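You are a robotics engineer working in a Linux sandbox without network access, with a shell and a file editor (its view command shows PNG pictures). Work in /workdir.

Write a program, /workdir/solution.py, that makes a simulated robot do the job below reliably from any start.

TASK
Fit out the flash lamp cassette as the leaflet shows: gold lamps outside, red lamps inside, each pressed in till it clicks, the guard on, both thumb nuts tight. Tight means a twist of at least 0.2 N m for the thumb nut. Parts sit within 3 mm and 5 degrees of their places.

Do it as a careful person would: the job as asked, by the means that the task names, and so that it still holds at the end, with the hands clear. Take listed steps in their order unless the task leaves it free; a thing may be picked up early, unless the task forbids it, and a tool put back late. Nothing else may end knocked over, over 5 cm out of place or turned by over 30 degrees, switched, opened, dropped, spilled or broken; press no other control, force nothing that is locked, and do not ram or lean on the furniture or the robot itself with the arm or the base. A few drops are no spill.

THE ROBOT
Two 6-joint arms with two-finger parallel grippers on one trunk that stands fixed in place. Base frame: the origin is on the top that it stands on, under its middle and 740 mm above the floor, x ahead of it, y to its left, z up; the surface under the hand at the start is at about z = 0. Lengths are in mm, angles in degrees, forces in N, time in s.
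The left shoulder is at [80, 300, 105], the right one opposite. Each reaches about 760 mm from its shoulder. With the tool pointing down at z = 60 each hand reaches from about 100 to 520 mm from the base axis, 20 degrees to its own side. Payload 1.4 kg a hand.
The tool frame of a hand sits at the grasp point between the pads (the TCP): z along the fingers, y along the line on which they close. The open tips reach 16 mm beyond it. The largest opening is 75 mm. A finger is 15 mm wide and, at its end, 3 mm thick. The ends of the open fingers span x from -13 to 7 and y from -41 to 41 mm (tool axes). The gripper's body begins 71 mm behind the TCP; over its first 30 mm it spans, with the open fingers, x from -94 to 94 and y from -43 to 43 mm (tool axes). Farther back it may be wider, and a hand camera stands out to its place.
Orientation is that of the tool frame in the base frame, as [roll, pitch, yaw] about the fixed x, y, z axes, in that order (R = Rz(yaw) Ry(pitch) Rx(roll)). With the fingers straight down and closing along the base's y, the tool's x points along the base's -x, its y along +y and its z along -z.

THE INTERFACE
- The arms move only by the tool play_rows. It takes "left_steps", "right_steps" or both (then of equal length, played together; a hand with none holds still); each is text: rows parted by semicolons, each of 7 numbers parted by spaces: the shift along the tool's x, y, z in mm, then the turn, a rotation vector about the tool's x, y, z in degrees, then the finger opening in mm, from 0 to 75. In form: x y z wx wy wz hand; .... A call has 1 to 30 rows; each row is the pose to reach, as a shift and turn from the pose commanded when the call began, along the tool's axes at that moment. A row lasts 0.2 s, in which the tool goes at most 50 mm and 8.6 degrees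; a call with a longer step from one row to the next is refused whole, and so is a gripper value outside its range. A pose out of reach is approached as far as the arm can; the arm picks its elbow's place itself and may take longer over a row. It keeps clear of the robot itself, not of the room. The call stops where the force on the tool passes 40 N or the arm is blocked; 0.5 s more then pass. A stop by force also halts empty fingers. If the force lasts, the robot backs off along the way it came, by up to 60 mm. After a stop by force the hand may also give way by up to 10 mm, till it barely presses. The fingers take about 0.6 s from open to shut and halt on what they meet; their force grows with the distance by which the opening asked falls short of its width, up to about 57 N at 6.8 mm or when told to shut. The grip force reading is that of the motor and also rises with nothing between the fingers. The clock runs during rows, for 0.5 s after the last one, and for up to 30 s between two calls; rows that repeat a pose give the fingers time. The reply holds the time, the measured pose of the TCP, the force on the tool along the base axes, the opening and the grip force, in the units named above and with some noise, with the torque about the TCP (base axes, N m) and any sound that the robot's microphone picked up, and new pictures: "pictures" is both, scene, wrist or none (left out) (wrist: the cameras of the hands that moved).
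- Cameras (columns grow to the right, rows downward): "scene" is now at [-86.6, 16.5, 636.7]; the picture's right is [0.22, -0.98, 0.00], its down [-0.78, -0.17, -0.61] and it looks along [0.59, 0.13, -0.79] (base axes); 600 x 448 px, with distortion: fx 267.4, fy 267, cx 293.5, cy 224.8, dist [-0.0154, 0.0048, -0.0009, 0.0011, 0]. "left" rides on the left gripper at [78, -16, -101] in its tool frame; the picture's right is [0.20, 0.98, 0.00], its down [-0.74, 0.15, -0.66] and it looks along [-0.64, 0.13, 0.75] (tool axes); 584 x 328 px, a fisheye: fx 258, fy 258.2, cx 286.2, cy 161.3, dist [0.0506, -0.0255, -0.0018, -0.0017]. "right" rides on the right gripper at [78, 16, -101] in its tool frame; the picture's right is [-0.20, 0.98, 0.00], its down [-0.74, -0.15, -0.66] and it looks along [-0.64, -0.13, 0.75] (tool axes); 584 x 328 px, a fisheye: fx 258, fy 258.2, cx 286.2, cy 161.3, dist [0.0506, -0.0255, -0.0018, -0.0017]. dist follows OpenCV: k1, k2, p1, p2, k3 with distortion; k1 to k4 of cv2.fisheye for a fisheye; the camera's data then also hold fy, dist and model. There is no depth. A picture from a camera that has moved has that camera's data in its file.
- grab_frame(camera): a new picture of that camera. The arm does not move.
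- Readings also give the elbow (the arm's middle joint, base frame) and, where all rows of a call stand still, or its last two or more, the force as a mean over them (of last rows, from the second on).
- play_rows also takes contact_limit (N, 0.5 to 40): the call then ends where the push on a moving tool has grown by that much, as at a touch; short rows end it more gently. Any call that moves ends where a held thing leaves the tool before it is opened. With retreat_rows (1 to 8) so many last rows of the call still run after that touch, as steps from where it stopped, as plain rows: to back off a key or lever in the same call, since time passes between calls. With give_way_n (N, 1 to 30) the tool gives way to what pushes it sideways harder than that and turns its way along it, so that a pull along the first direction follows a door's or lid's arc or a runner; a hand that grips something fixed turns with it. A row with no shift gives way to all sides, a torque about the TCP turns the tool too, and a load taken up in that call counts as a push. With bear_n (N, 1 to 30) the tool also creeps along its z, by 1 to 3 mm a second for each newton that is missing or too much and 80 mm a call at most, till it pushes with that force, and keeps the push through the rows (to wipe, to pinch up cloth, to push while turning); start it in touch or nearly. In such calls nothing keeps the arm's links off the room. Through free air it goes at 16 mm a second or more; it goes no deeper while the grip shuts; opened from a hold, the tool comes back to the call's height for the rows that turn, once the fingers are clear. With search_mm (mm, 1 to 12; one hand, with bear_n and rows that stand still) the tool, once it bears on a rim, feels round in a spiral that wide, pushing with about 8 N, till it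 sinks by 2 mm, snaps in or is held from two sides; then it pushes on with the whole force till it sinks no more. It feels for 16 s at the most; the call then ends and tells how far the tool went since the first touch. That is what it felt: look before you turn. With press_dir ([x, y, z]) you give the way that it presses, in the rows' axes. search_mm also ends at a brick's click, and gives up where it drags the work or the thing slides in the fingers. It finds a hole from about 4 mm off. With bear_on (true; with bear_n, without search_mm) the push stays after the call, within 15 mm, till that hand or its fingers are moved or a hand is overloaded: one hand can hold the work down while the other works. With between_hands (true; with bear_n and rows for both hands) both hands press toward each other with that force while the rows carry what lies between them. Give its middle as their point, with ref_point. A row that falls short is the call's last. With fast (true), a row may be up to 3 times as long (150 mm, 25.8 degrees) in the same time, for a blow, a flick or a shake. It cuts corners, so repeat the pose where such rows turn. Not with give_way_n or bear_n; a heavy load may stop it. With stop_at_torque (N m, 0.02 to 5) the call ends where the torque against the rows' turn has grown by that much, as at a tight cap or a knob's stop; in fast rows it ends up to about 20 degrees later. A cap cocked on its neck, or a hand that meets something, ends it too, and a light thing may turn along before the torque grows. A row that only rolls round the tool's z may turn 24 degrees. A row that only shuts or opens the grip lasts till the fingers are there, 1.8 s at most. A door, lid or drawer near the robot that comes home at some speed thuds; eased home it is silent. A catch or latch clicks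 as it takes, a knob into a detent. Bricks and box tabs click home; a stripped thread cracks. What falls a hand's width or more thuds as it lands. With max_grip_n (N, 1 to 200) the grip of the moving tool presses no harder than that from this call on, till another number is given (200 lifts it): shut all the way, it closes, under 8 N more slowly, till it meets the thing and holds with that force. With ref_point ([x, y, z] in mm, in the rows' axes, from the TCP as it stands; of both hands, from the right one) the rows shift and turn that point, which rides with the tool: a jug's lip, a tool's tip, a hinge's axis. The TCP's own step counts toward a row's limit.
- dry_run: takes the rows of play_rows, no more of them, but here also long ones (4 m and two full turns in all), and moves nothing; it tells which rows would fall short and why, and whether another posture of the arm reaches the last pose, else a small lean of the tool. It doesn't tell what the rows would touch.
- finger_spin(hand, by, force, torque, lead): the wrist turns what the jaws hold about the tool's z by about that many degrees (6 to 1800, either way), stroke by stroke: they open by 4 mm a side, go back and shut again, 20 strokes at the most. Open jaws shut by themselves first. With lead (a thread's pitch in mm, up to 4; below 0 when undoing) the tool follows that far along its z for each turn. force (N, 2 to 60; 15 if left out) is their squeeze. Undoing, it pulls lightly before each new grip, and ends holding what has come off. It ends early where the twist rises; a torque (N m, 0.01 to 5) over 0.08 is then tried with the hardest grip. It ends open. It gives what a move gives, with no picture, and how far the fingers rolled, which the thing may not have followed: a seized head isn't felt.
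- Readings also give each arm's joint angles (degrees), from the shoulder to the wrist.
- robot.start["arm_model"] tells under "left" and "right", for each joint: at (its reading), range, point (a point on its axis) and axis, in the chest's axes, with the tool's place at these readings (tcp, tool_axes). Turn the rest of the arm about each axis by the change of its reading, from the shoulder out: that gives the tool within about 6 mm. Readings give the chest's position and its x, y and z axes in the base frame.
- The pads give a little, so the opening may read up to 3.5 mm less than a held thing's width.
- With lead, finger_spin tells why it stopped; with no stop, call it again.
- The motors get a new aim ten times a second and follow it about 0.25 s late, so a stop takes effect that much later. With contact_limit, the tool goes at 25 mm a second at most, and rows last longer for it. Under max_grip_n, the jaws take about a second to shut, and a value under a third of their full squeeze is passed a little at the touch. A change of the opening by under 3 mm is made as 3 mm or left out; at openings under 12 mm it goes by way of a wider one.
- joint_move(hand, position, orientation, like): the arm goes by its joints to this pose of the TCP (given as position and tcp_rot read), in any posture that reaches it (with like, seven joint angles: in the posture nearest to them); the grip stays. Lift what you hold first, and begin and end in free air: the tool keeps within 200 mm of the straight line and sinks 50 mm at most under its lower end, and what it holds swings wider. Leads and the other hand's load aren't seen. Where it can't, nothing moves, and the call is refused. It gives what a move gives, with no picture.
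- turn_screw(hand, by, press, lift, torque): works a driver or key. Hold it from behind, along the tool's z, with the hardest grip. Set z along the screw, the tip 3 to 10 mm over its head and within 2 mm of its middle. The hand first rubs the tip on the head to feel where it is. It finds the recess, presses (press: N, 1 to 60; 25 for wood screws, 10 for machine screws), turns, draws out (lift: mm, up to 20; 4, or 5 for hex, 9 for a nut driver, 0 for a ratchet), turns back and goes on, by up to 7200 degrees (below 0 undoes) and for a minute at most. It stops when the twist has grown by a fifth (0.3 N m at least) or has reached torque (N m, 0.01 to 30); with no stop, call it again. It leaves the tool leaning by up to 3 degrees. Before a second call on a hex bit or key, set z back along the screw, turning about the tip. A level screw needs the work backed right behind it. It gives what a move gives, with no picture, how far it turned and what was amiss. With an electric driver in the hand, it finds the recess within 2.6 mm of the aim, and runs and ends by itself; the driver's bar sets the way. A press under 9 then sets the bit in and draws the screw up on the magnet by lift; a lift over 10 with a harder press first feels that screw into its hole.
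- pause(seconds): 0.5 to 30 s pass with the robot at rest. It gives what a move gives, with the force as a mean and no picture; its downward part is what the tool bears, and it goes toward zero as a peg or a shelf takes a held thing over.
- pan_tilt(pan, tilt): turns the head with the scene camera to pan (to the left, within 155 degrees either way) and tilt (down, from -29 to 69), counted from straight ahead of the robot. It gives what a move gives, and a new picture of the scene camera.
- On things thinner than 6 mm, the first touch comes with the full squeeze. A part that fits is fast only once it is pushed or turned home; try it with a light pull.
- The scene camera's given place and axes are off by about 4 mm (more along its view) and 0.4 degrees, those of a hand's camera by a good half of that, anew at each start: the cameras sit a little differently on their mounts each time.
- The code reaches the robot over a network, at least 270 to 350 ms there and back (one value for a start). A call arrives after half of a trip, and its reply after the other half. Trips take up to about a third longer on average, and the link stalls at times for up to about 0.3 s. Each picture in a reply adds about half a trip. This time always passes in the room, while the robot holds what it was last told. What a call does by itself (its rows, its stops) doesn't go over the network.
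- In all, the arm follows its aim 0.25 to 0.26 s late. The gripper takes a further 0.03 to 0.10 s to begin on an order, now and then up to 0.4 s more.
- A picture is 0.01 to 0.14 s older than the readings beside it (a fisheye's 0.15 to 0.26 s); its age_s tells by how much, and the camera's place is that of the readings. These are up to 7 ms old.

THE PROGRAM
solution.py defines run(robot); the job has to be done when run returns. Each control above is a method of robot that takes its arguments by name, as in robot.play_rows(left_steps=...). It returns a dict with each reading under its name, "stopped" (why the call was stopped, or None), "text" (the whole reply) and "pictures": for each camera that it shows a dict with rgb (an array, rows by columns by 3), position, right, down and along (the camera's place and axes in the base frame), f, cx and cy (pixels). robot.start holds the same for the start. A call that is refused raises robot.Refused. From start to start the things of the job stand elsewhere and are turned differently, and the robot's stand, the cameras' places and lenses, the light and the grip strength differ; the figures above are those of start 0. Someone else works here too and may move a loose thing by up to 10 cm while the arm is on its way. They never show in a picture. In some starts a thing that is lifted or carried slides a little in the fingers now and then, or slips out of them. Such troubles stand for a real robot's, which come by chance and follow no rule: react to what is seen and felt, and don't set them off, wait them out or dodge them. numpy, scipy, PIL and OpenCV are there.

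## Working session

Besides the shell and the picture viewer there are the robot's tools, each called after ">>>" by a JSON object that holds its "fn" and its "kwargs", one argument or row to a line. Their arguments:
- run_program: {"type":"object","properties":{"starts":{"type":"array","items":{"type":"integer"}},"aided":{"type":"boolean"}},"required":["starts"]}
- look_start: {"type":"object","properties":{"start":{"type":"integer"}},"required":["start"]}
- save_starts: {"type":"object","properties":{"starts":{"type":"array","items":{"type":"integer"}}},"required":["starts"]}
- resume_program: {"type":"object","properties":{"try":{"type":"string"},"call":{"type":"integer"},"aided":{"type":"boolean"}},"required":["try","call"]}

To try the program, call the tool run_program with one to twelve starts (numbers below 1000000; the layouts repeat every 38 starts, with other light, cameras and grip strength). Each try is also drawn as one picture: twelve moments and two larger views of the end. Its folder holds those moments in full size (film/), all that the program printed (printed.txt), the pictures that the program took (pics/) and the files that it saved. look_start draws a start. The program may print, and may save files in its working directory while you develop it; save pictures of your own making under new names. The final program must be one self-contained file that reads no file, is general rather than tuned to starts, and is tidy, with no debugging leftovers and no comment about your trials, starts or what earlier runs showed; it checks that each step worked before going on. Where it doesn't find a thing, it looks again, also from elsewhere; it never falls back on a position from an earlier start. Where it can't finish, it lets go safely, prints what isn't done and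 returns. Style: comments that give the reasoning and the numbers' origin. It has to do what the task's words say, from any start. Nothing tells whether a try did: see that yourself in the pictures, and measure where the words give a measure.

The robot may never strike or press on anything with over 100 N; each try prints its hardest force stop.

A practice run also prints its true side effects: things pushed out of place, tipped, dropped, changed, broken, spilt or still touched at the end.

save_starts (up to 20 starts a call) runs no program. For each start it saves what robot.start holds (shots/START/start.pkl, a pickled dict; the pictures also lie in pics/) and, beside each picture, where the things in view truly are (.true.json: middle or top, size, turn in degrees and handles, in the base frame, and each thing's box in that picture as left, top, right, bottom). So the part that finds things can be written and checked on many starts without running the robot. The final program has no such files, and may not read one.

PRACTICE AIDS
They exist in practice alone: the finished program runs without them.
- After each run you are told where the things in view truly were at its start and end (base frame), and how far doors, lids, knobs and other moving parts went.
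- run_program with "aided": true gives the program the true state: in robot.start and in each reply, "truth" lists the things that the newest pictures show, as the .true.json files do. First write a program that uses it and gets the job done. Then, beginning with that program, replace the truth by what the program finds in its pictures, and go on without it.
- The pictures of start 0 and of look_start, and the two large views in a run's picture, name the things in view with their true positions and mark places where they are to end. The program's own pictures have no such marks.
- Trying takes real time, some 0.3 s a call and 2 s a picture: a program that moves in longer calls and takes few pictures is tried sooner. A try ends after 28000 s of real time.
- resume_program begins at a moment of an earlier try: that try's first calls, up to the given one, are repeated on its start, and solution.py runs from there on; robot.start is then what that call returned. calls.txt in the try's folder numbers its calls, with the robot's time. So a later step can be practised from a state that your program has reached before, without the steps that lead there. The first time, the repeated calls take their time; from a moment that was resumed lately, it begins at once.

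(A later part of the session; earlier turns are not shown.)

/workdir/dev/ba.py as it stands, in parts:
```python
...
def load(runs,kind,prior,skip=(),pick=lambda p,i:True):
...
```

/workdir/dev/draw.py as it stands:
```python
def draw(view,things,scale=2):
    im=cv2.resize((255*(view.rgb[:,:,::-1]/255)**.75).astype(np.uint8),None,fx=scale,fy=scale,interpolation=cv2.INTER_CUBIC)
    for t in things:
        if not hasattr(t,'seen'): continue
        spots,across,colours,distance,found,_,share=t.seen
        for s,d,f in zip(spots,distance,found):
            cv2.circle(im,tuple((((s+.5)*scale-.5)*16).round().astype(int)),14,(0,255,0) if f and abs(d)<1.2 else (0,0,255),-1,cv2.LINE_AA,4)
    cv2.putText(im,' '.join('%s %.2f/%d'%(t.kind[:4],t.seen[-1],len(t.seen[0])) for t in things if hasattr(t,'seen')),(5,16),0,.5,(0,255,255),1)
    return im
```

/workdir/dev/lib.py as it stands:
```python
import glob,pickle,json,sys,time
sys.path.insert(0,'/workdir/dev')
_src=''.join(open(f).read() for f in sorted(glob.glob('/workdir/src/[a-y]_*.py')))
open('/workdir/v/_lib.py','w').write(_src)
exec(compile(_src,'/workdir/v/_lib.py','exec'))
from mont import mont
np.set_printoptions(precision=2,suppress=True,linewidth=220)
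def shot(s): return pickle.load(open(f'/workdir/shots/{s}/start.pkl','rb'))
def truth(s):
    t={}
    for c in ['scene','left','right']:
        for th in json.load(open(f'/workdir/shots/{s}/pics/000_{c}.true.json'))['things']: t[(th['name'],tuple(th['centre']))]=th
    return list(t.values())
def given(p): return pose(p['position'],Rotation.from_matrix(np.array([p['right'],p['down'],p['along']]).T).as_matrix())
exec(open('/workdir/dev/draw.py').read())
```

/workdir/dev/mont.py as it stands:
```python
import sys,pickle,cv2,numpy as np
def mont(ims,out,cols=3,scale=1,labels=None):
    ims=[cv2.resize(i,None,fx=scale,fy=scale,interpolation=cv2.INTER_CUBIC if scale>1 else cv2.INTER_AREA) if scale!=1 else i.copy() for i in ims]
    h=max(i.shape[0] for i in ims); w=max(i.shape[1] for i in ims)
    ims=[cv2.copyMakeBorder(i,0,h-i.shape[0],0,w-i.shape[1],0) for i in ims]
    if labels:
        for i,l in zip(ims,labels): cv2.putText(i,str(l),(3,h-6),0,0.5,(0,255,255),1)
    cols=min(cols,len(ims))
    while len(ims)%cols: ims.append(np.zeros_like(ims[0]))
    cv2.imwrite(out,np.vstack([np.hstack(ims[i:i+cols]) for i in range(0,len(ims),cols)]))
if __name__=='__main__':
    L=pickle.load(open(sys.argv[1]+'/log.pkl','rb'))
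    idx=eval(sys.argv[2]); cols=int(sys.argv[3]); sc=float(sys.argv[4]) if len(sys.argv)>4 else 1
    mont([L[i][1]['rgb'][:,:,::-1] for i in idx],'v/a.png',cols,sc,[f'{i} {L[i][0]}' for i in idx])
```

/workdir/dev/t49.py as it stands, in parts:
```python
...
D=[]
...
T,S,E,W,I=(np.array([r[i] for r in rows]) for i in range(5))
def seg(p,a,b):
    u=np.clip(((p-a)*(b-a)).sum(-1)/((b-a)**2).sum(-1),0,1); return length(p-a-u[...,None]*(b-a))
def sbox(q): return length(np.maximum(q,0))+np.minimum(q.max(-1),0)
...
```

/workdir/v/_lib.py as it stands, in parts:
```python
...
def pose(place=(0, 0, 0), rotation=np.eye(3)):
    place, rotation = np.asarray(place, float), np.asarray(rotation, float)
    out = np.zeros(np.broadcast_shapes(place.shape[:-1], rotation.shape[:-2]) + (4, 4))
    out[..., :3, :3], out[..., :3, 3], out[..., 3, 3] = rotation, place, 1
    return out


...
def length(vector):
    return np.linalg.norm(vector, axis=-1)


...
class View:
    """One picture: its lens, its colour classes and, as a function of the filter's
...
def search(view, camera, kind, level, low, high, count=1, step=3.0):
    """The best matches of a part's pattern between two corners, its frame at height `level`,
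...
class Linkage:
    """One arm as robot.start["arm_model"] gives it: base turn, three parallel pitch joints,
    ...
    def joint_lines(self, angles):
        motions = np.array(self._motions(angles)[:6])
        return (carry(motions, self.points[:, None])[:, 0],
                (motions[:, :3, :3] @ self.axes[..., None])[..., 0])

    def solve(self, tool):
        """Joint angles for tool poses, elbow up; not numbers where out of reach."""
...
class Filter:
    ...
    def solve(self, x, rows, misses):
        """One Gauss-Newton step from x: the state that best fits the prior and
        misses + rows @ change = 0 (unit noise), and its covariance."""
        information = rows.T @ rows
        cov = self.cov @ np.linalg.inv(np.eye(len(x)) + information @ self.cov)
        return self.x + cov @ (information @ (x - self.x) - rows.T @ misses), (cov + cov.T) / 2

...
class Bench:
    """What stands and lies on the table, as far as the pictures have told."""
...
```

```bash
cd /workdir && for s in 7 16; do echo == $s; awk '/DONE guard/{f=1} f' runs/023_start$s/log.txt | grep -v '^  \[' | grep -v probe | grep -v friction | cut -c1-200 | head -60; done
```

```text
== 7
DONE guard
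stock: cassette 0.86 [366. 221.] leaflet 1.00 [592. 166.]
   nut 1.00 141,259
find nut 1.00:1.00
  pic 083 find nut 1.00/31 | nut [145 260   9]/45/0 err [ 2.7  0.1 -0. ]
  refused row 0 of 4 + 2 [144.3 258.5  42.6]
  refused row 9 of 9 + 2 [148.4 262.6  43.1]
  refused row 0 of 4 + 2 [146.  257.7  43.1]
  refused row 1 of 4 + 2 [146.6 257.8  43. ]
  refused row 9 of 9 + 2 [148.8 262.4  43. ]
PLAN nut left home cost inf {'_pitch': -30.0} [147.7 260.1] -> [498.1 204.8] 50.0
stock: cassette 0.87 [369. 221.] leaflet 1.00 [592. 166.]
   nut 1.00 141,259
stock: cassette 0.87 [366. 221.] leaflet 1.00 [592. 166.]
   nut 1.00 138,259
  pic 084 sweep  | 
find nut 0.93:1.00
  pic 085 find nut 1.00/33 | nut [249 598   9]/-135/0 err [ 9.3 -0.8  0. ]
PLAN nut left home cost 0.7 {'_pitch': 10.0} [258.3 597.2] -> [498.1 204.8] 150.0
  pic 086 see nut 1.00/48 | nut [249 598   9]/-135/0 err [ 9.2 -1.   0. ]
  tips at 0.9
  pic 087 see nut 1.00/30 | nut [249 599   9]/-135/0 err [ 9.1 -0.9 -0. ]
  pic 088 see cass 0.84/80 guar 0.92/260 nut 0.97/30 |  guar in cass [ 0.  0. 50.] tilt 0 err [ 0.6 -0.  -0. ] nut in cass [-114.3   -3.    94. ] tilt 4 err [-0.1  1.2  0.8]
  pic 089 see cass 0.85/87 guar 0.92/228 nut 1.00/30 |  guar in cass [ 0.  0. 50.] tilt 0 err [ 0.6  0.1 -0. ] nut in cass [-126.8    0.8   76. ] tilt 0 err [-0.2  0.9  0.1]
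over [ 0.  0. 16.] [-0.8 -2.4 17.1] in hand [-0.1 -0.1 -0.3 -0.7 -0.1  0. ]
  pic 090 see cass 0.80/97 guar 0.92/230 nut 1.00/30 |  guar in cass [ 0.  0. 50.] tilt 0 err [0.6 0.1 0. ] nut in cass [-125.5   -2.1   68. ] tilt 0 err [0.1 1.2 0.2]
over [0. 0. 8.] [ 1.  -0.   9.2] in hand [-0.  -0.1 -0.4 -0.7 -0.1  0. ]
  pic 091 see cass 0.82/98 guar 0.91/243 nut 1.00/30 |  guar in cass [ 0.  0. 50.] tilt 0 err [0.6 0.1 0. ] nut in cass [-124.4   -3.    65. ] tilt 0 err [0.  1.5 0.5]
over [0. 0. 8.] [1.2 1.1 6.5] in hand [ 0.  -0.1 -0.4 -0.7 -0.1  0. ]
  pic 092 see cass 0.79/95 guar 0.92/234 nut 0.97/30 |  guar in cass [ 0.  0. 50.] tilt 0 err [0.6 0.1 0.1] nut in cass [-125.6   -1.1   68. ] tilt 0 err [ 0.5  1.4 -0.3]
over [0. 0. 8.] [-0.2 -0.1  8.7] in hand [ 0.1 -0.1 -0.5 -0.6 -0.   0. ]
  pic 093 see cass 0.72/100 guar 0.83/257 nut 1.00/29 |  guar in cass [ 0.  0. 50.] tilt 0 err [0.6 0.1 0.1] nut in cass [-125.6   -1.1   59. ] tilt 0 err [ 0.3  1.1 -0.2]
over [-0. -0. -2.] [ 0.  -0.3 -0.2] in hand [ 0.2 -0.  -0.5 -0.7  0.3  0. ]
  pic 094 see cass 0.75/95 guar 0.80/270 nut 0.96/53 |  guar in cass [ 0.  0. 50.] tilt 0 err [0.6 0.  0. ] nut in cass [-125.6   -1.1   59. ] tilt 0 err [0.6 1.1 0. ]
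  pic 095 see cass 0.76/95 guar 0.81/266 nut 1.00/52 |  guar in cass [ 0.  0. 50.] tilt 0 err [0.6 0.  0. ] nut in cass [-125.6   -1.1   58. ] tilt 0 err [0.5 1.1 0.3]
  pic 096 see cass 0.73/95 guar 0.81/270 nut 1.00/52 |  guar in cass [ 0.  0. 50.] tilt 0 err [ 0.6 -0.   0. ] nut in cass [-125.6   -1.1   58. ] tilt 0 err [0.5 1.1 0.1]
  pic 097 see cass 0.78/96 guar 0.82/273 nut 1.00/52 |  guar in cass [ 0.  0. 50.] tilt 0 err [ 0.6 -0.  -0. ] nut in cass [-125.6   -1.1   57. ] tilt 0 err [0.6 1.1 0.8]
  pic 098 see cass 0.70/99 guar 0.85/250 nut 1.00/52 |  guar in cass [ 0.  0. 50.] tilt 0 err [ 0.6 -0.   0. ] nut in cass [-125.6   -1.1   57. ] tilt 0 err [0.4 1.2 0.2]
  pic 099 see cass 0.66/104 guar 0.82/257 nut 1.00/52 |  guar in cass [ 0.  0. 50.] tilt 0 err [ 0.7 -0.   0. ] nut in cass [-125.6   -1.1   56. ] tilt 0 err [0.5 1.2 0.7]
  pic 100 see cass 0.77/91 guar 0.82/270 nut 1.00/52 |  guar in cass [ 0.  0. 50.] tilt 0 err [ 0.6 -0.   0. ] nut in cass [-125.6   -1.1   56. ] tilt 0 err [0.4 1.2 0.3]
  pic 101 see cass 0.80/91 guar 0.84/255 nut 0.98/52 |  guar in cass [ 0.  0. 50.] tilt 0 err [ 0.6 -0.   0. ] nut in cass [-125.6   -1.1   56. ] tilt 0 err [0.6 1.1 0.4]
  pic 102 see cass 0.67/95 guar 0.81/263 nut 0.96/51 |  guar in cass [ 0.  0. 50.] tilt 0 err [ 0.7 -0.   0. ] nut in cass [-125.6   -1.1   55. ] tilt 0 err [0.5 1.2 0.8]
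  pic 103 see cass 0.68/95 guar 0.82/266 nut 0.98/51 |  guar in cass [ 0.  0. 50.] tilt 0 err [ 0.7 -0.   0. ] nut in cass [-125.6   -1.1   55. ] tilt 0 err [0.4 1.2 0. ]
  pic 104 see cass 0.66/96 guar 0.82/262 nut 0.96/53 |  guar in cass [ 0.  0. 50.] tilt 0 err [ 0.7 -0.   0. ] nut in cass [-125.6   -1.1   54. ] tilt 0 err [0.6 1.2 0.9]
  pic 105 see cass 0.57/104 guar 0.81/265 nut 1.00/52 |  guar in cass [ 0.  0. 50.] tilt 0 err [ 0.7 -0.   0. ] nut in cass [-125.6   -1.1   54. ] tilt 0 err [0.6 1.2 0.6]
  pic 106 see cass 0.65/95 guar 0.84/253 nut 0.98/51 |  guar in cass [ 0.  0. 50.] tilt 0 err [ 0.7 -0.1  0. ] nut in cass [-125.6   -1.1   54. ] tilt 0 err [0.6 1.2 0.2]
  pic 107 see cass 0.76/93 guar 0.83/254 nut 1.00/52 |  guar in cass [ 0.  0. 50.] tilt 0 err [ 0.7 -0.1  0. ] nut in cass [-125.6   -1.1   53. ] tilt 0 err [0.6 1.2 0.8]
DONE thumb nut
stock: cassette 0.86 [366. 221.] leaflet 1.00 [592. 166.]
   nut 1.00 141,259
stock: cassette 0.87 [369. 221.] leaflet 1.00 [592. 166.]
   nut 1.00 141,259
stock: cassette 0.87 [366. 221.] leaflet 1.00 [592. 166.]
   nut 1.00 138,259
  pic 108 sweep  | 
  pic 109 sweep  | 
  pic 110 sweep  | 
  pic 111 sweep  | 
  pic 112 sweep  | 
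  pic 113 sweep  | 
== 16
DONE guard
stock: cassette 0.83 [387. 209.] leaflet 1.00 [596. 278.]
   nut 1.00 150,295 nut 0.98 219,40
find nut 0.98:1.00
  pic 059 find nut 1.00/32 | nut [224  45   9]/-101/0 err [-2.2 -6.  -0. ]
PLAN nut left home cost 0.1 {'_pitch': 5.0} [221.8  39. ] -> [410.8  83.1] 190.0
  pic 060 see nut 1.00/48 | nut [224  45   9]/-101/0 err [-1.5 -5.2 -0. ]
  tips at -0.1
  pic 061 see nut 1.00/30 | nut [224  45   9]/-101/0 err [-2.2 -5.7 -0. ]
  pic 062 see cass 0.68/165 guar 0.81/271 nut 0.96/28 |  guar in cass [ 0.  0. 50.] tilt 0 err [-0.1 -0.6 -0.1] nut in cass [-127.7    0.6   98. ] tilt 1 err [-0.7  0.1 -0. ]
  pic 063 see cass 0.76/171 guar 0.81/289 nut 0.96/28 |  guar in cass [ 0.  0. 50.] tilt 0 err [-0.2 -0.6 -0.2] nut in cass [-123.8   -0.3   76. ] tilt 1 err [-0.2  0.1 -0.4]
over [ 0.  0. 16.] [ 0.9  0.5 16.6] in hand [-0.5  0.  -0.3  0.3  0.2 -0. ]
  pic 064 see cass 0.78/170 guar 0.81/283 nut 1.00/28 |  guar in cass [ 0.  0. 50.] tilt 0 err [-0.2 -0.6 -0.2] nut in cass [-124.7   -0.1   68. ] tilt 0 err [-0.2  0.6 -0.5]
over [0. 0. 8.] [-0.3  0.5  8.5] in hand [-0.5  0.1 -0.3  0.3  0.2 -0. ]
  pic 065 see cass 0.80/163 guar 0.80/270 nut 1.00/29 |  guar in cass [ 0.  0. 50.] tilt 0 err [-0.2 -0.6 -0.3] nut in cass [-124.9   -1.    59. ] tilt 0 err [-0.2  0.9 -0.9]
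over [-0. -0. -2.] [-0.1 -0.2 -0.9] in hand [-0.5  0.1 -0.4  0.3  0.8 -0. ]
  pic 066 see cass 0.80/161 guar 0.76/250 nut 1.00/54 |  guar in cass [ 0.  0. 50.] tilt 0 err [-0.1 -0.5 -0.3] nut in cass [-124.9   -1.    58. ] tilt 0 err [-0.1  0.9 -0.4]
  pic 067 see cass 0.78/166 guar 0.78/249 nut 0.98/54 |  guar in cass [ 0.  0. 50.] tilt 0 err [-0.1 -0.5 -0.4] nut in cass [-124.9   -1.    58. ] tilt 0 err [-0.1  1.  -0.9]
  pic 068 see cass 0.82/163 guar 0.74/249 nut 0.98/54 |  guar in cass [ 0.  0. 50.] tilt 0 err [-0.1 -0.5 -0.5] nut in cass [-124.9   -1.    57. ] tilt 0 err [-0.1  1.  -0.6]
  pic 069 see cass 0.83/161 guar 0.76/249 nut 1.00/54 |  guar in cass [ 0.  0. 50.] tilt 0 err [-0.1 -0.5 -0.5] nut in cass [-124.9   -1.    57. ] tilt 0 err [-0.1  0.9 -1.1]
  pic 070 see cass 0.81/166 guar 0.76/246 nut 1.00/54 |  guar in cass [ 0.  0. 50.] tilt 0 err [-0.  -0.5 -0.5] nut in cass [-124.9   -1.    56. ] tilt 0 err [-0.1  1.  -0.6]
  pic 071 see cass 0.81/164 guar 0.79/255 nut 1.00/53 |  guar in cass [ 0.  0. 50.] tilt 0 err [-0.  -0.5 -0.6] nut in cass [-124.9   -1.    56. ] tilt 0 err [-0.1  1.  -1.2]
  pic 072 see cass 0.80/170 guar 0.76/250 nut 0.98/54 |  guar in cass [ 0.  0. 50.] tilt 0 err [ 0.  -0.5 -0.6] nut in cass [-124.9   -1.    55. ] tilt 0 err [-0.1  1.  -0.6]
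  pic 073 see cass 0.85/162 guar 0.74/255 nut 0.91/54 |  guar in cass [ 0.  0. 50.] tilt 0 err [ 0.  -0.5 -0.6] nut in cass [-124.9   -1.    55. ] tilt 0 err [-0.2  0.9 -1.2]
  pic 074 see cass 0.82/163 guar 0.76/253 nut 0.98/53 |  guar in cass [ 0.  0. 50.] tilt 0 err [ 0.  -0.5 -0.6] nut in cass [-124.9   -1.    54. ] tilt 0 err [-0.2  0.9 -0.6]
  pic 075 see cass 0.83/166 guar 0.76/255 nut 0.91/54 |  guar in cass [ 0.  0. 50.] tilt 0 err [ 0.1 -0.4 -0.7] nut in cass [-124.9   -1.    54. ] tilt 0 err [-0.2  1.  -1.1]
  pic 076 see cass 0.81/164 guar 0.75/247 nut 0.94/53 |  guar in cass [ 0.  0. 50.] tilt 0 err [ 0.1 -0.4 -0.7] nut in cass [-124.9   -1.    53. ] tilt 0 err [-0.2  1.  -0.6]
DONE thumb nut
stock: cassette 0.84 [387. 209.] leaflet 1.00 [596. 278.]
   nut 1.00 150,295
find nut 1.00:1.00
  pic 077 find nut 1.00/31 | nut [153 303   9]/58/0 err [-0.2 -6.5 -0. ]
  refused row 0 of 4 + 2 [150.1 293.9  42.5]
  refused row 0 of 4 + 2 [151.1 294.2  43.1]
  refused row 1 of 4 + 2 [151.3 294.5  43. ]
  refused row 0 of 4 + 2 [151.6 294.2  43.1]
  refused row 0 of 4 + 2 [150.9 294.7  43.1]
  refused row 0 of 4 + 2 [152.1 294.1  43. ]
  refused row 0 of 4 + 2 [151.3 293.5  42.9]
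  refused row 1 of 4 + 2 [150.7 295.1  43. ]
  refused row 0 of 4 + 2 [152.  293.7  43.1]
PLAN nut left home cost inf {'_pitch': -30.0} [152.8 296.5] -> [361.1 328.5] 50.0
stock: cassette 0.83 [390. 209.] leaflet 1.00 [596. 278.]
   nut 1.00 150,295
stock: cassette 0.85 [384. 209.] leaflet 1.00 [596. 278.]
   nut 1.00 144,295
  pic 078 sweep  | 
  pic 079 sweep  | 
  pic 080 sweep  | 
  pic 081 sweep  | 
  pic 082 sweep  | 
  pic 083 sweep  | 
  pic 084 sweep  | 
  pic 085 sweep  | 
  pic 086 sweep  | 
  pic 087 sweep  | 
  pic 088 sweep  | 
  pic 089 sweep  | 
TROUBLE no thumb nut was found within reach
stock: cassette 0.84 [387. 209.] leaflet 1.00 [596. 278.]
```

```bash
cd /workdir && cat dev/t44.py; python3 dev/t44.py; cat dev/t51.py; cat dev/fake2.py; cat dev/t32.py
```

```text
exec(open('/workdir/dev/lib.py').read())
for n in range(38):
    s=shot(n); T=truth(n); out=[]
    for t in T:
        c=np.array(t['centre'][:2]); d=[length(c-f) for f in ((80,300),(80,-300))]
        if t['name'] in('thumb nut',) and min(d)<190: out.append('nut %s r=%d'%(c,min(d)))
        if t['name'] in('quartz lamp','lamp guard') and min(d)<190: out.append('%s %s/%d r=%d'%(t['name'][-5:],c,t['yaw'],min(d)))
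    print(n,sum(t['name']=='thumb nut' for t in T),'; '.join(out))
L=Linkage(shot(0),'left'); print(L.limits,L.shoulder,L.upper,L.fore,L.link,L.hand,L.senses)
0 2 nut [161. 306.] r=81
1 2 nut [228. 288.] r=148
2 2 
3 2  lamp [ 240. -310.]/126 r=160; nut [128. 234.] r=81
4 2  lamp [ 137. -134.]/-77 r=175
5 2  lamp [ 146. -158.]/166 r=156; nut [165. 246.] r=100
6 2  lamp [ 217. -404.]/69 r=172
7 2 nut [145. 260.] r=76
8 2 nut [141. 225.] r=96; nut [224. 393.] r=171
9 2  lamp [  70. -168.]/163 r=132; nut [ 91. 142.] r=158; nut [137. 453.] r=163
10 1 nut [197. 342.] r=124
11 2 
12 2  lamp [ 226. -300.]/-48 r=146; nut [109. 175.] r=128
13 2  lamp [ 191. -305.]/113 r=111; nut [196. 224.] r=138
14 2  lamp [ 191. -415.]/46 r=159
15 2 nut [144. 203.] r=116
16 2 nut [153. 303.] r=73
17 2  lamp [ 192. -371.]/126 r=132; nut [215. 382.] r=157
18 2 
19 2  lamp [102. 152.]/162 r=149; nut [106. 467.] r=169
20 2 nut [151. 255.] r=84
21 1 nut [177. 202.] r=137
22 2  lamp [ 209. -300.]/77 r=129
23 2 nut [193. 299.] r=113
24 2 nut [182. 166.] r=168
25 2  lamp [143. 142.]/76 r=170; nut [165. 373.] r=112
26 2 
27 2 nut [141. 231.] r=92
28 1  lamp [ 241. -249.]/-101 r=168
29 2 nut [234. 368.] r=168
30 2  lamp [ 232. -329.]/-97 r=154
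31 2  lamp [ 132. -132.]/84 r=175; nut [177. 284.] r=98; nut [ 57. 473.] r=174
32 2  lamp [ 208. -349.]/64 r=137
33 2  lamp [ 235. -263.]/-104 r=159
34 2 nut [180. 210.] r=134
35 2  lamp [ 222. -184.]/-90 r=183; nut [156. 275.] r=80; nut [236. 285.] r=156
36 2 nut [244. 314.] r=164
37 2  lamp [ 235. -298.]/-70 r=155; nut [108. 411.] r=114; nut [206. 435.] r=184
[[-148.  173.]
 [ -88.  118.]
 [  28.  175.]
 [ -88.   88.]
 [   2.  178.]
 [-118.  118.]] [ 20. 105.] [  0.   264.07] [245.    59.95] [74.06  0.  ] [ 44.01   0.02 166.25] [-1.  1.  1.  1.  1. -1.]
import re,glob,pickle,numpy as np
f=open(glob.glob('/workdir/runs/025*')[0]+'/dry.pkl','rb'); res={}
while True:
    try: key,tools,t=pickle.load(f)
    except EOFError: break
    m=re.search(r'fall short: row ([\d, ]+) \(row \d+: ([^;]*); short by ([\d.]+) mm and ([\d.]+)',t)
    if not m: res[key]=' ok'; continue
    i=int(m[1].split(',')[0])-1
    res[key]='%3d'%(tools[i,0,3]-80+float(m[3])) if 'body' in m[2] else '  -'
for s,w,Ys,Ps in (('left',75,(-40,-20,-10,0,10,20,30,40,60),(-15,-25,-35)),('left',38,(-40,-20,-10,0,10,20,30,40,60),(-15,-25,-35)),('right',38,(80,90,100,110,120,130),(30,40))):
    print(s,w,Ys)
    for dy in (-70,-40,0,30): print('%4d'%dy,' | '.join(' '.join(res[s,w,dy,y,p] for y in Ys) for p in Ps))
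# kinematic stand-in with stubbed vision: checks logic, reach and clearances on all layouts
import os; os.chdir('/workdir/v')
exec(open('/workdir/dev/lib.py').read()); exec(open('/workdir/dev/devtools.py').read())
R=Rotation
class Fake:
    class Refused(Exception): pass
    def __init__(s,n):
        s.start=shot(n); s.st=dict(s.start); s.st['stopped']=None; s.st['text']=''; s.n=0; s.turned=0; s.pics=0; s.worst=(99,); s.room=(99,)
    def play_rows(s,pictures='none',**k):
        s.st['stopped']=None; s.st['heard']='snap' if k.get('left_steps',k.get('right_steps')).count(';')==2 else None; s.pics+=pictures!='none'
        for side in ('left','right'):
            if side+'_steps' in k:
                rows=np.array([[float(v) for v in r.split()] for r in k[side+'_steps'].split(';')]); assert len(rows)<=30 and np.isfinite(rows).all()
                P=nudge(np.r_[np.zeros((1,6)),rows[:,:6]]); d=gap(P[:-1],P[1:]); m=3 if k.get('fast') else 1
                assert length(d[:,:3]).max()<=50*m and length(d[:,3:]).max()<=8.6*m,(d,k)
                T=pose(s.st[side+'_position'],R.from_euler('xyz',s.st[side+'_tcp_rot'],degrees=True).as_matrix())@P
                arm=s.job.arms[side=='right']; room=arm.linkage.room(arm.linkage.solve(T[1:])).min(); s.room=min(s.room,(round(room),s.st['time']))
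                cl=s.job.bench.clearance(carry(T,arm.body)).min(); s.worst=min(s.worst,(round(cl),round(s.st['time'])))
                if 'stop_at_torque' in k:
                    s.turned+=length(d[:,3:]).sum()
                    if s.turned>2200: s.st['stopped']='torque'; T=T[:3]
                T=T[-1]; s.st[side+'_position']=list(T[:3,3]); s.st[side+'_tcp_rot']=list(R.from_matrix(T[:3,:3]).as_euler('xyz',degrees=True))
                s.st[side+'_gripper_width']=rows[-1,6] or s.part.width
                s.st[side+'_torque']=[0,0,.5 if s.turned>2200 else .05]
                s.st['time']+=len(rows)*.2+.9
        s.n+=1; return dict(s.st)
    def __getattr__(s,n): return lambda **k: dict(s.st)
EXTRA={10:[(110,430)],21:[(110,430)],28:[(110,430)]}
for n in map(int,sys.argv[1:]) if sys.argv[1:] else range(38):
    f=Fake(n); job=f.job=Job(f); B=job.bench; T=truth(n); t0=time.time(); W=[]
    p=f.start['pictures']['scene']; C=given(p); B.chart(View(p,lambda x:C,None),C); k=0
    pts=np.dstack([B.LOW+B.CELL*np.moveaxis(np.indices(B.bare.shape),0,-1),np.full(B.bare.shape,10)]); B.bare[:]=(pts[...,0]>110)&(pts[...,0]<600)
    for t in T:
        if t['name']=='lamp cassette': B.cassette.put(flat_pose(*t['centre'][:2],0,t['yaw']),np.zeros(6))
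        if t['name']=='leaflet': B.leaflet=flat_pose(*t['centre'][:2],0,t['yaw']+180)@pose([0,96,0])
        kind={'quartz lamp':'lamp','lamp guard':'guard','thumb nut':'nut'}.get(t['name'])
        if kind=='lamp': kind=['red','gold'][k%2]; k+=1
        if kind: W.append(Sighting(kind,1,flat_pose(*t['centre'][:2],SORTS[kind].level,t['yaw'])))
    for e in EXTRA.get(n,[]): W.append(Sighting('nut',1,flat_pose(*e,0,0)))
    def stock(p): B.loose=list(W)
    job.take_stock=stock; job.see=lambda arm,things,**k:things; job.find=lambda *a,**k:True
    g,l=job.grip,job.lay_down
    def grip(part,plan):
        W.remove(min(W,key=lambda w:apart(w.frame,plan.source))) if 0 else W.pop(int(np.argmin([apart(w.frame,plan.source) for w in W]))); return g(part,plan)
    def lay(part,arm,tool): l(part,arm,tool); W.append(Sighting(part.kind,1,part.at()))
    job.grip,job.lay_down=grip,lay
    try:
        job.prepare()
        for part in job.parts: f.part=part; f.turned=0; job.fit(part)
        job.make_way(); res='ok'
    except Trouble as e: res=str(e)
    print(n,res,'calls',f.n,'time %.0f'%f.st['time'],'pics',f.pics,'clear',f.worst,'room',f.room,'cpu %.0f'%(time.time()-t0),flush=True)
# offline: plans for all layouts from the truth
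exec(open('/workdir/dev/lib.py').read())
import types
def trace(*a): pass
EXTRA={10:[(110,430)],21:[(110,430)],28:[(110,430)]}
def colour(v,C,t):
    f=flat_pose(*t['centre'][:2],9,t['yaw']); px=v.pixels(carry(inverse(C)@f,grid(range(-70,71,10),[0],[0])))
    return v.sample(v.classes['red'],px).mean()-v.sample(v.classes['gold'],px).mean()
for n in map(int,sys.argv[1:]) if sys.argv[1:] else range(38):
    s=shot(n); p=s['pictures']['scene']; C=given(p); v=View(p,lambda x:C,None); T=truth(n); t0=time.time()
    F=Filter(); r=types.SimpleNamespace(start=s); arms=[Arm(r,k,F) for k in ('left','right')]
    B=Bench(F,arms); P=Planner(B,arms); B.chart(v,C)
    for t in T:
        if t['name']=='lamp cassette': B.cassette.put(flat_pose(*t['centre'][:2],0,t['yaw']),np.zeros(6))
        if t['name']=='leaflet': B.leaflet=flat_pose(*t['centre'][:2],0,t['yaw']+180)@pose([0,96,0])
        k={'quartz lamp':'lamp','lamp guard':'guard','thumb nut':'nut'}.get(t['name'])
        if k: B.loose.append(Sighting(('red' if colour(v,C,t)>=sorted(colour(v,C,u) for u in T if u['name']=='quartz lamp')[2] else 'gold') if k=='lamp' else k,1,flat_pose(*t['centre'][:2],9*(k=='lamp'),t['yaw'])))
    for e in EXTRA.get(n,[]): B.loose.append(Sighting('nut',1,flat_pose(*e,0,0)))
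    pts=np.dstack([B.LOW+B.CELL*np.moveaxis(np.indices(B.bare.shape),0,-1),np.full(B.bare.shape,10)])
    B.bare[:]=(pts[...,0]>110)&(pts[...,0]<600)
    out=[]
    for kind,place in STEPS:
        part=SORTS[kind](F,kind,B.cassette,place)
        for leg in range(3):
            cands=[]
            for sg in B.loose:
                if sg.kind==kind: part.put(sg.frame,np.zeros(6)); cands.append((P.plan(part,False).cost,sg))
            if not cands: out.append("NONE"); break
            sg=min(cands,key=lambda c:c[0])[1]; part.put(sg.frame,np.zeros(6)); pl=P.plan(part); B.loose=[l for l in B.loose if l is not sg]
            g=np.where((part.grips==pl.grip).all((1,2)))[0][0]
            d='%s%s%s%.1f(%d%s%s)'%(kind[:2],'' if pl.home else '>',pl.arm.side[0].upper(),pl.cost,part._pitch[g],',%d'%part._roll[g] if hasattr(part,'_roll') and part._roll[g] else '',' b%d'%part._back[g] if hasattr(part,'_back') and part._back[g] in (38,54,66) else ' s%d'%pl.sweep if pl.sweep else '')
            out.append(d)
            if pl.home or np.isinf(pl.cost): break
            B.loose.append(Sighting(kind,1,pl.target))
        if kind=='guard': B.cassette.guard=part
    print(n,' '.join(out),'%.0fs'%(time.time()-t0),flush=True)
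```

```bash
cd /workdir && cat dev/t50.py; cat dev/lib.py; ls runs/024* runs/025*; python3 - <<'E'
exec(open('/workdir/dev/lib.py').read())
import collections
P=collections.defaultdict(list)
for n in range(38):
    for t in truth(n): P[t['name']].append(t['centre'][:2]+[n])
for k,v in P.items():
    v=np.array(v); print(k,len(v),v.min(0),v.max(0))
v=np.array(P['thumb nut']); print(v[v[:,0]>450]); print(v[v[:,1]>480]); print(v[v[:,1]<50])
E
```

```text
__name__='x'; exec(open('/workdir/dev/t49.py').read())
ok=~((I[:,1]==-75)&(I[:,7]>190)); T,S,E,W,I=(a[ok] for a in (T,S,E,W,I))
W=W*0+75
cam=carry(nudge(MOUNTS['left']),grid((-21,0,21),(-21,0,21),(-23,0)))
lev=[(16,-6,6,3),(-8.5,-26,6,8),(-30,-46,6,17),(-50,-62,7,29)]
fin=np.array([(x,o,z) for z,a,b,o in lev for x in (a,b)])
body=grid((-94,-45,5),(-43,43),(-71,-101))
wr=drum(30,(-140,-195),-44,8)
pts=np.concatenate([np.broadcast_to(np.concatenate([cam,body,wr]),(len(W),46,3))]+[(fin+W[:,None,None]/2*Y)*(1,s,1) for s in (1,-1)],1)
grp=np.r_[[0]*18,[1]*12,[2]*16,[3,3,4,4,5,5,6,6]*2]
P=pts@np.swapaxes(T[:,:3,:3],1,2)+T[:,None,:3,3]
def dists(p):
    d=[seg(P,0*Z,p[0]*Z)-p[1],seg(P,S[:,None],E[:,None])-p[2],sbox(np.abs(P)-p[3:6])-p[6],length(P-S[:,None])-p[7]]
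    return np.stack(d,-1)-p[8:15][grp][:,None]
for p0 in ([105,50,45,36,100,20,10,60],[60,50,45,36,100,67,10,50],[105,40,30,36,100,40,15,70]):
    p0=np.r_[p0,np.zeros(7)]; f=lambda p:np.r_[dists(p).min((1,2)),(p-p0)*0.15]
    for sc in (10,4,2): r=least_squares(f,p0 if sc==10 else r.x,loss='soft_l1',f_scale=sc)
    p=r.x; d=dists(p); e=d.min((1,2)); print(p.round(),'pct',np.percentile(e,[1,5,25,50,75,95,99]).round())
k=d.reshape(len(W),-1).argmin(1); print(np.bincount(grp[k//4]*4+k%4,minlength=28).reshape(7,4).T)
for b in (0,-40,-75,45):
    m=(I[:,1]==b)&(I[:,5]==18); o=np.argsort(I[m,7])[:7]; print(b,' '.join('%s'%I[m][i][2:].round().astype(int) for i in o))
import glob,pickle,json,sys,time
sys.path.insert(0,'/workdir/dev')
_src=''.join(open(f).read() for f in sorted(glob.glob('/workdir/src/[a-y]_*.py')))
open('/workdir/v/_lib.py','w').write(_src)
exec(compile(_src,'/workdir/v/_lib.py','exec'))
from mont import mont
np.set_printoptions(precision=2,suppress=True,linewidth=220)
def shot(s): return pickle.load(open(f'/workdir/shots/{s}/start.pkl','rb'))
def truth(s):
    t={}
    for c in ['scene','left','right']:
        for th in json.load(open(f'/workdir/shots/{s}/pics/000_{c}.true.json'))['things']: t[(th['name'],tuple(th['centre']))]=th
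    return list(t.values())
def given(p): return pose(p['position'],Rotation.from_matrix(np.array([p['right'],p['down'],p['along']]).T).as_matrix())
exec(open('/workdir/dev/draw.py').read())
runs/024_start10:
calls.txt
dry.pkl
film
film.png
log.txt
ops.pkl
pics
printed.txt
solution.py

runs/024_start18:
calls.txt
dry.pkl
film
film.png
log.txt
ops.pkl
pics
printed.txt
solution.py

runs/025_start21:
calls.txt
dry.pkl
film
film.png
log.txt
ops.pkl
pics
printed.txt
solution.py
lamp cassette 38 [ 259. -145.    0.] [449. 264.  37.]
lamp guard 38 [195. 203.   0.] [543. 634.  37.]
quartz lamp 190 [  70. -571.    0.] [661. 163.  37.]
thumb nut 73 [ 57. -36.   0.] [563. 598.  37.]
terminal block 87 [ 616. -558.    0.] [770. 659.  36.]
leaflet 35 [ 638. -296.    0.] [735. 295.  36.]
parts bin 46 [ 669. -560.    0.] [719. 560.  37.]
[[553. 338.   0.]
 [524.  23.  11.]
 [478. -36.  11.]
 [563. 243.  18.]
 [522. 369.  19.]
 [505. 114.  22.]
 [530. 178.  30.]]
[[249. 598.   7.]
 [249. 504.  24.]]
[[524.  23.  11.]
 [478. -36.  11.]
 [123.  44.  12.]
 [224.  45.  16.]
 [ 97.  49.  30.]
 [245.   5.  36.]]
```

View /workdir/shots/18/pics/000_scene.png

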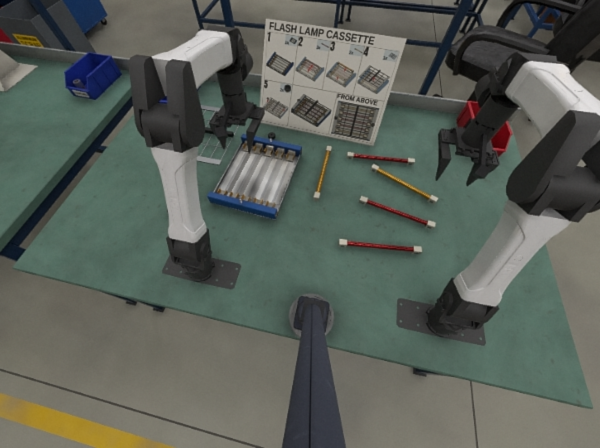

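```bash
cd /workdir && cat dev/t49.py; ls src_x* dev/x* 2>/dev/null; tail -40 solution.py
```

```text
exec(open('/workdir/dev/lib.py').read())
import re
from scipy.optimize import least_squares
D=[]
for d in glob.glob('/workdir/runs/024*'):
    f=open(d+'/dry.pkl','rb')
    while True:
        try: D.append(pickle.load(f))
        except EOFError: break
LK={s:Linkage(shot(10),s) for s in ('left','right')}
rows=[]; why={}
for side,bearing,yaw,lean,sd,z,w,rs,tools,t in D:
    m=re.search(r'fall short: row ([\d, ]+) \(row \d+: ([^;]*); short by ([\d.]+) mm and ([\d.]+)',t)
    k='ok' if not m else m[2][:22]+('@1' if m[1].split(',')[0]=='1' else ''); why[k]=why.get(k,0)+1
    if m and 'body' in m[2] and not k.endswith('@1') and float(m[3])<=12:
        i=int(m[1].split(',')[0])-1; r=rs[i]+float(m[3]); T=tools[i].copy(); T[:3,3]+=unit(tools[0,:3,3]-tools[1,:3,3])*float(m[3])
        L=LK[side]; a=L.solve(T); P,A=L.joint_lines(a); sg=1 if side=='left' else -1
        M=np.diag([1,sg,1,1.]); T=M@pose(-L.foot)@T@M     # mirrored onto the left arm, foot at the origin
        rows.append((T,(P[1]-L.foot)*(1,sg,1),(P[2]-L.foot)*(1,sg,1),w,(sg,bearing,yaw*sg,lean,sd*sg,z,w,r)))
print(why,len(rows))
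T,S,E,W,I=(np.array([r[i] for r in rows]) for i in range(5))
def seg(p,a,b):
    u=np.clip(((p-a)*(b-a)).sum(-1)/((b-a)**2).sum(-1),0,1); return length(p-a-u[...,None]*(b-a))
def sbox(q): return length(np.maximum(q,0))+np.minimum(q.max(-1),0)
if __name__=="__main__":
  W=W*0+75; ok=~((I[:,1]==-75)&(I[:,7]>190)); T,S,E,W,I=(a[ok] for a in (T,S,E,W,I))
  p0=np.array([85,-16,-108,30, 50,0,-110,20, -44,0,-95,40, -44,0,-166,35,  0,0,12,5, -20,8,-30,15, -40,12,-60,25,  105,45,  40,100,20., 30, 50,50,15])
  def dists(p):
    sp=p[:16].reshape(4,4); fg=p[16:28].reshape(3,4)
    pts=np.concatenate([np.broadcast_to(sp[:,:3],(len(W),4,3))]+[(fg[:,:3]+W[:,None,None]/2*Y)*(1,s,1) for s in (1,-1)],1); rad=np.r_[sp[:,3],fg[:,3],fg[:,3]]
    P=pts@np.swapaxes(T[:,:3,:3],1,2)+T[:,None,:3,3]
    d=[seg(P,0*Z,p[28]*Z)-45,seg(P,S[:,None],E[:,None])-p[29],sbox(np.abs(P)-p[30:33]),seg(P,np.array([-80,-300,0.]),np.array([-80,-300,600.]))-p[33],sbox(np.abs(P-(-80,-300,0))-p[34:37])]
    return np.stack(d,-1)-rad[:,None]
  f=lambda p:np.r_[dists(p).min((1,2)),(p-p0)*0.15]
  for sc in (10,4,2): r=least_squares(f,p0 if sc==10 else r.x,loss='soft_l1',f_scale=sc)
  p=r.x; e=dists(p).min((1,2)); print(p[:28].reshape(-1,4).round(),p[28:].round()); print('pct',np.percentile(e,[1,5,25,50,75,95,99]))
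  k=dists(p).reshape(len(W),-1).argmin(1); print(np.bincount(k,minlength=50).reshape(10,5).T)
  for i in np.argsort(-abs(e))[:14]: print(I[i].round(),'e %.0f'%e[i],divmod(int(k[i]),5))
dev/x1.py
dev/x2.py
dev/x3.py
dev/x4.py
dev/x5.py
dev/x6.py
dev/x7.py
dev/x_common.py
dev/xb.sh
        s.out = open('rec.pkl', 'wb')
        if robot.start['time'] > 0.5:
            f = open(REPLAY, 'rb'); s.start = pickle.load(f)[1]
            while True:
                try: rec = pickle.load(f)
                except EOFError: break
                if rec[1].get('time', 0) > robot.start['time'] + .05: break
                s.old.append(rec)
            log('replaying', len(s.old))
        pickle.dump(('start', s.start), s.out)
    def __getattr__(s, name):
        def call(**k):
            if s.old:
                n, reply = s.old.pop(0)[:2]
                if n != name: log('REPLAY MISMATCH', n, name)
                if not s.old: log('--- live from here')
            else: reply = getattr(s.r, name)(**k)
            pickle.dump((name, dict(reply), k), s.out); s.out.flush(); return reply
        return call
def run(robot):
    job = Job(robot); left, right = job.arms
    out = open('dry.pkl', 'wb')
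    F = left.linkage.foot
    def test(arm, key, tools):
        try: t = robot.dry_run(**arm._rows(tools))['text']
        except robot.Refused as e: t = 'REFUSED ' + str(e)
        pickle.dump((key, np.array(tools), t), out); out.flush()
    right.swing([right.cruise + right.linkage.senses * [-55, 0, 0, 0, 0, 0]])
    for w in (75, 38):
        left.swing([left.cruise], opening=w); left.stay(opening=w)
        for dy in (-70, -40, 0, 30):
            for yaw in (-40, -20, -10, 0, 10, 20, 30, 40, 60):
                for pitch in (-15, -25, -35):
                    test(left, ('left', w, dy, yaw, pitch), [hand_pose(F + (dx, dy, 17), yaw, pitch) for dx in (230, 180, 140, *range(120, 15, -10))])
    left.swing([left.cruise + left.linkage.senses * [100, 0, 0, 0, 0, 0]])
    right.swing([right.cruise + right.linkage.senses * [70, 0, 0, 0, 0, 0]], opening=38); right.stay(opening=38)
    for dy in (-70, -40, 0, 30):
        for yaw in (80, 90, 100, 110, 120, 130):
            for pitch in (30, 40):
                test(right, ('right', 38, dy, yaw, pitch), [hand_pose(F + (dx, dy - 200, 60), 75, pitch) for dx in (150,)] + [hand_pose(F + (dx, dy, 17), yaw, pitch) for dx in (150, 140, *range(120, 15, -10))])
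```

```bash
cd /workdir && cat > dev/t52.py <<'E'
__name__='x'; exec(open('/workdir/dev/t49.py').read())
ok=~((I[:,1]==-75)&(I[:,7]>190)); T,S,E,W,I=(a[ok] for a in (T,S,E,W,I)); W=W*0+75.
n0=len(W); L=Linkage(shot(21),'left'); more=[]
f=open(glob.glob('/workdir/runs/025*')[0]+'/dry.pkl','rb')
while True:
    try: key,tools,t=pickle.load(f)
    except EOFError: break
    m=re.search(r'fall short: row ([\d, ]+) \(row \d+: ([^;]*); short by ([\d.]+) mm and ([\d.]+)',t)
    if key[0]=='left' and m and 'body' in m[2] and float(m[3])<=12 and int(m[1].split(',')[0])>1:
        i=int(m[1].split(',')[0])-1; Q=tools[i].copy(); Q[0,3]+=float(m[3]); P,_=L.joint_lines(L.solve(Q))
        more.append((pose(-L.foot)@Q,P[1]-L.foot,P[2]-L.foot,key[1]))
T,S,E,W=(np.concatenate([a,[m[i] for m in more]]) for i,a in enumerate((T,S,E,W))); print(n0,len(W))
def model(nb,nf):
    def dists(p):
        sp=p[:4*nb].reshape(nb,4); fg=p[4*nb:4*(nb+nf)].reshape(nf,4); q=p[4*(nb+nf):]
        pts=np.concatenate([np.broadcast_to(sp[:,:3],(len(W),nb,3))]+[(fg[:,:3]+W[:,None,None]/2*Y)*(1,s,1) for s in (1,-1)],1); rad=np.r_[sp[:,3],fg[:,3],fg[:,3]]
        P=pts@np.swapaxes(T[:,:3,:3],1,2)+T[:,None,:3,3]
        d=[seg(P,S[:,None],E[:,None])-50,sbox(np.abs(P)-(40,q[0],q[1])),sbox(np.abs(P)-(q[2],q[3],q[4]))]
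        return np.stack(d,-1)-rad[:,None]
    return dists
for sp,fg in (([88,-21,-117,12, -49,-3,-70,48, -46,0,-167,30],[0,0,5,10]),([88,-21,-117,12,59,-17,-103,12, -49,-3,-70,48, -46,0,-167,30],[0,0,5,10]),([88,-21,-117,12,59,-17,-103,12, -49,-3,-70,48, -46,0,-167,30],[0,0,5,10,-8,15,-60,12])):
    d=model(len(sp)//4,len(fg)//4); p0=np.r_[sp,fg,100,20,40,45,80.]
    f=lambda p:np.r_[d(p).min((1,2)),(p-p0)*0.15]
    for sc in (10,4,2): r=least_squares(f,p0 if sc==10 else r.x,loss='soft_l1',f_scale=sc)
    p=r.x; D=d(p); e=D.min((1,2)); print(p[:-5].reshape(-1,4).round(),p[-5:].round()); print('pct',np.percentile(e[:n0],[1,5,25,50,75,95,99]).round(),np.percentile(e[n0:],[1,5,25,50,75,95,99]).round())
    k=D.reshape(len(W),-1).argmin(1); print(np.bincount(k,minlength=D[0].size).reshape(-1,3).T)
E
python3 dev/t52.py
```

```text
{'the arm would meet the': 770, 'joint 4 at its end (1 @1': 318, 'the arm would meet the@1': 23, 'joint 4 at its end (1 ': 9} 720
701 889
[[  85.  -21. -119.   12.]
 [ -45.   12.  -83.   60.]
 [ -46.   -0. -167.   30.]
 [  -5.    0.  -18.   15.]] [105.  60.  44.  71.  77.]
pct [-14.  -8.  -3.   0.   4.  11.  17.] [-12.  -9.  -4.  -1.   1.   7.   9.]
[[301 159   0  82  22]
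 [  3  39   0 121  38]
 [  2   5   0  89  28]]
[[  87.  -21. -119.   11.]
 [  60.  -18. -106.   14.]
 [ -45.   12.  -84.   60.]
 [ -46.   -0. -167.   30.]
 [  -5.    0.  -18.   15.]] [105.  60.  43.  72.  76.]
pct [-14.  -8.  -3.   0.   4.  11.  17.] [-12.  -9.  -4.  -1.   1.   7.   9.]
[[268  36 160   0  82  22]
 [  2   1  39   0 121  37]
 [  1   1   5   0  88  26]]
[[  88.  -21. -119.   10.]
 [  62.  -18. -105.   12.]
 [ -61.    5.  -71.   55.]
 [ -46.    0. -167.   30.]
 [  -5.   -1.  -11.   12.]
 [  -5.   16.  -63.   13.]] [105.  63.  40.  76.  74.]
pct [-8. -5. -2. -0.  2.  6. 10.] [-9. -6. -2.  0.  1.  3.  5.]
[[273  41  10   1  58 190  11  36]
 [  3   2  21   0 164   8  44   9]
 [  0   0   0   0   4   8   1   5]]
```

```bash
cd /workdir && cat > dev/t53.py <<'E'
exec(open('/workdir/dev/lib.py').read())
for n in range(38):
    s=shot(n); p=s['pictures']['scene']; C=given(p); v=View(p,lambda x:C,None); T=truth(n)
    N=[np.array(t['centre'][:2]) for t in T if t['name']=='thumb nut']; out=[]
    for sc,f in search(v,C,'nut',0,Bench.LOW,Bench.HIGH,5):
        d=min(length(f[:2,3]-c) for c in N)
        if sc>.45: out.append('%s%.2f(%d,%d)'%('*' if d<20 else '',sc,*f[:2,3]))
    print(n,' '.join(out))
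E
python3 dev/t53.py; grep -h '^   nut' runs/02[23]*/log.txt | head -60 | tr '\n' ';'
```

```text
0 0.82(273,559) 0.79(105,538) 0.72(534,-320) *0.71(159,301) 0.66(504,-410)
1 *1.00(225,286) *0.96(309,394) 0.68(540,-323) 0.67(528,-422) 0.65(567,-332)
2 *1.00(258,172) *1.00(312,265) 0.70(531,313) 0.68(516,406) 0.64(522,-425)
3 *1.00(117,235) *0.99(192,103) 0.74(522,316) 0.69(486,-395) 0.64(417,331)
4 *1.00(243,205) 0.69(528,319) 0.63(510,-407) 0.62(552,328) 0.59(612,-377)
5 *1.00(165,241) *1.00(432,250) 0.81(462,427) 0.72(531,-326) 0.67(432,424)
6 *1.00(321,163) *0.95(162,79) 0.76(402,343) 0.70(528,313) 0.68(516,-416)
7 *1.00(141,259) *1.00(243,595) 0.73(534,-329) 0.71(315,601) 0.71(510,-419)
8 *1.00(132,217) 0.71(513,-320) 0.65(492,394) 0.62(537,-329) 0.61(522,307)
9 *0.96(87,136) *0.96(132,445) 0.78(294,574) 0.66(510,-419) 0.62(321,577)
10 0.75(327,367) 0.73(495,370) 0.73(525,-320) 0.71(504,313) *0.67(186,337)
11 *0.98(471,-35) *0.95(513,22) 0.75(321,205) 0.73(489,196) 0.69(555,-317)
12 *1.00(105,169) *0.92(120,40) 0.71(306,364) 0.69(507,-413) 0.68(546,-329)
13 *1.00(249,145) *0.99(189,223) 0.77(336,283) 0.69(435,283) 0.68(543,328)
14 *0.98(213,76) *0.98(129,100) 0.78(396,334) 0.77(225,337) 0.72(534,334)
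15 *1.00(144,202) *0.99(177,130) 0.72(534,313) 0.69(513,403) 0.64(510,-419)
16 *0.97(219,40) *0.73(153,295) 0.72(519,-320) 0.71(531,313) 0.64(510,-413)
17 *0.95(162,115) 0.74(342,370) 0.70(561,-323) 0.67(561,328) 0.66(510,319)
18 *0.89(558,238) 0.73(534,-332) 0.67(516,-425) 0.64(534,382) 0.61(558,-338)
19 *1.00(99,463) *0.89(507,364) 0.72(540,-329) 0.69(501,-413) 0.66(528,310)
20 *1.00(150,259) 0.73(537,-326) 0.69(399,709) 0.66(522,-419) 0.64(513,412)
21 *1.00(183,202) 0.68(549,316) 0.63(531,-419) 0.61(507,400) 0.61(567,-332)
22 *1.00(333,262) *0.99(501,118) 0.76(381,340) 0.66(546,325) 0.66(534,-317)
23 *1.00(192,295) *0.90(162,475) 0.73(546,-338) 0.66(519,409) 0.63(519,-437)
24 *1.00(183,178) 0.72(528,331) 0.64(558,340) 0.62(513,-395) 0.61(603,391)
25 *1.00(300,424) 0.68(528,-320) 0.61(360,565) 0.61(498,-407) 0.60(552,-329)
26 *1.00(270,439) 0.78(528,616) 0.77(519,448) 0.70(534,-323) 0.64(525,577)
27 *1.00(135,232) *1.00(306,391) 0.75(231,691) 0.70(546,-329) 0.68(510,-416)
28 *0.99(378,331) 0.75(387,406) 0.73(543,-317) 0.68(552,328) 0.66(528,-410)
29 *1.00(375,208) 0.78(321,370) 0.62(489,301) 0.61(453,382) 0.61(594,-377)
30 *0.99(93,52) *0.91(525,178) 0.75(273,253) 0.73(531,319) 0.70(279,280)
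31 *1.00(54,469) *1.00(174,280) 0.77(465,439) 0.71(528,-332) 0.71(510,301)
32 *1.00(372,247) *1.00(381,301) 0.72(528,-311) 0.69(525,316) 0.68(459,406)
33 *0.99(276,265) *0.99(255,91) 0.76(363,412) 0.69(543,-320) 0.68(525,316)
34 *1.00(177,205) *0.99(438,163) 0.77(432,331) 0.73(528,319) 0.71(279,382)
35 *1.00(159,271) *1.00(240,280) 0.68(519,-431) 0.65(522,-332) 0.65(495,445)
36 *0.99(237,319) *0.99(237,10) 0.70(528,325) 0.68(513,-413) 0.67(480,403)
37 0.67(525,-419) 0.65(333,472) 0.62(546,-326) *0.61(213,439) 0.58(630,-389)
   nut 1.00 156,301 nut 0.98 540,331;   nut 0.99 153,304 nut 0.98 540,334;   nut 1.00 156,301 nut 0.99 540,331;   nut 1.00 156,301 nut 0.98 543,334;   nut 0.99 156,304 nut 0.99 540,334;   nut 1.00 156,301 nut 0.99 543,331;   nut 1.00 156,301 nut 0.98 543,334;   nut 1.00 156,301;   nut 0.99 135,-113;   nut 1.00 225,286 nut 1.00 309,397;   nut 1.00 309,397;   nut 1.00 117,235 nut 0.99 192,103;   nut 1.00 117,235;   nut 1.00 162,271;   nut 0.98 138,-131;   nut 1.00 225,427 nut 1.00 243,205;   nut 1.00 243,205;   nut 1.00 432,247 nut 0.99 165,241;   nut 0.99 165,241;   nut 0.96 141,-119;   nut 1.00 321,163 nut 0.97 162,79;   nut 0.97 162,79;   nut 1.00 186,340;   nut 0.99 198,133;   nut 0.98 471,-35 nut 0.97 516,22;   nut 0.96 513,22;   nut 0.99 105,169 nut 0.97 120,40;   nut 0.96 120,40;   nut 1.00 189,223 nut 0.99 246,145;   nut 0.99 189,223;   nut 0.97 132,100 nut 0.97 213,76;   nut 0.97 213,76;   nut 1.00 144,202 nut 0.98 174,130;   nut 1.00 144,202;   nut 1.00 150,295 nut 0.98 219,40;   nut 1.00 150,295;   nut 1.00 150,295;   nut 1.00 144,295;   nut 1.00 150,295;   nut 1.00 150,295;   nut 1.00 147,295;   nut 1.00 150,295;   nut 1.00 150,295;   nut 1.00 147,292;   nut 1.00 150,295;   nut 1.00 150,295;   nut 1.00 147,295;   nut 1.00 150,295;   nut 1.00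 150,295;   nut 1.00 147,292;   nut 1.00 147,295;   nut 1.00 150,295;   nut 1.00 147,292;   nut 1.00 150,295;   nut 1.00 150,295;   nut 1.00 147,292;   nut 1.00 147,295;   nut 1.00 150,295;   nut 1.00 147,295;   nut 1.00 225,385 nut 0.96 162,115;
```

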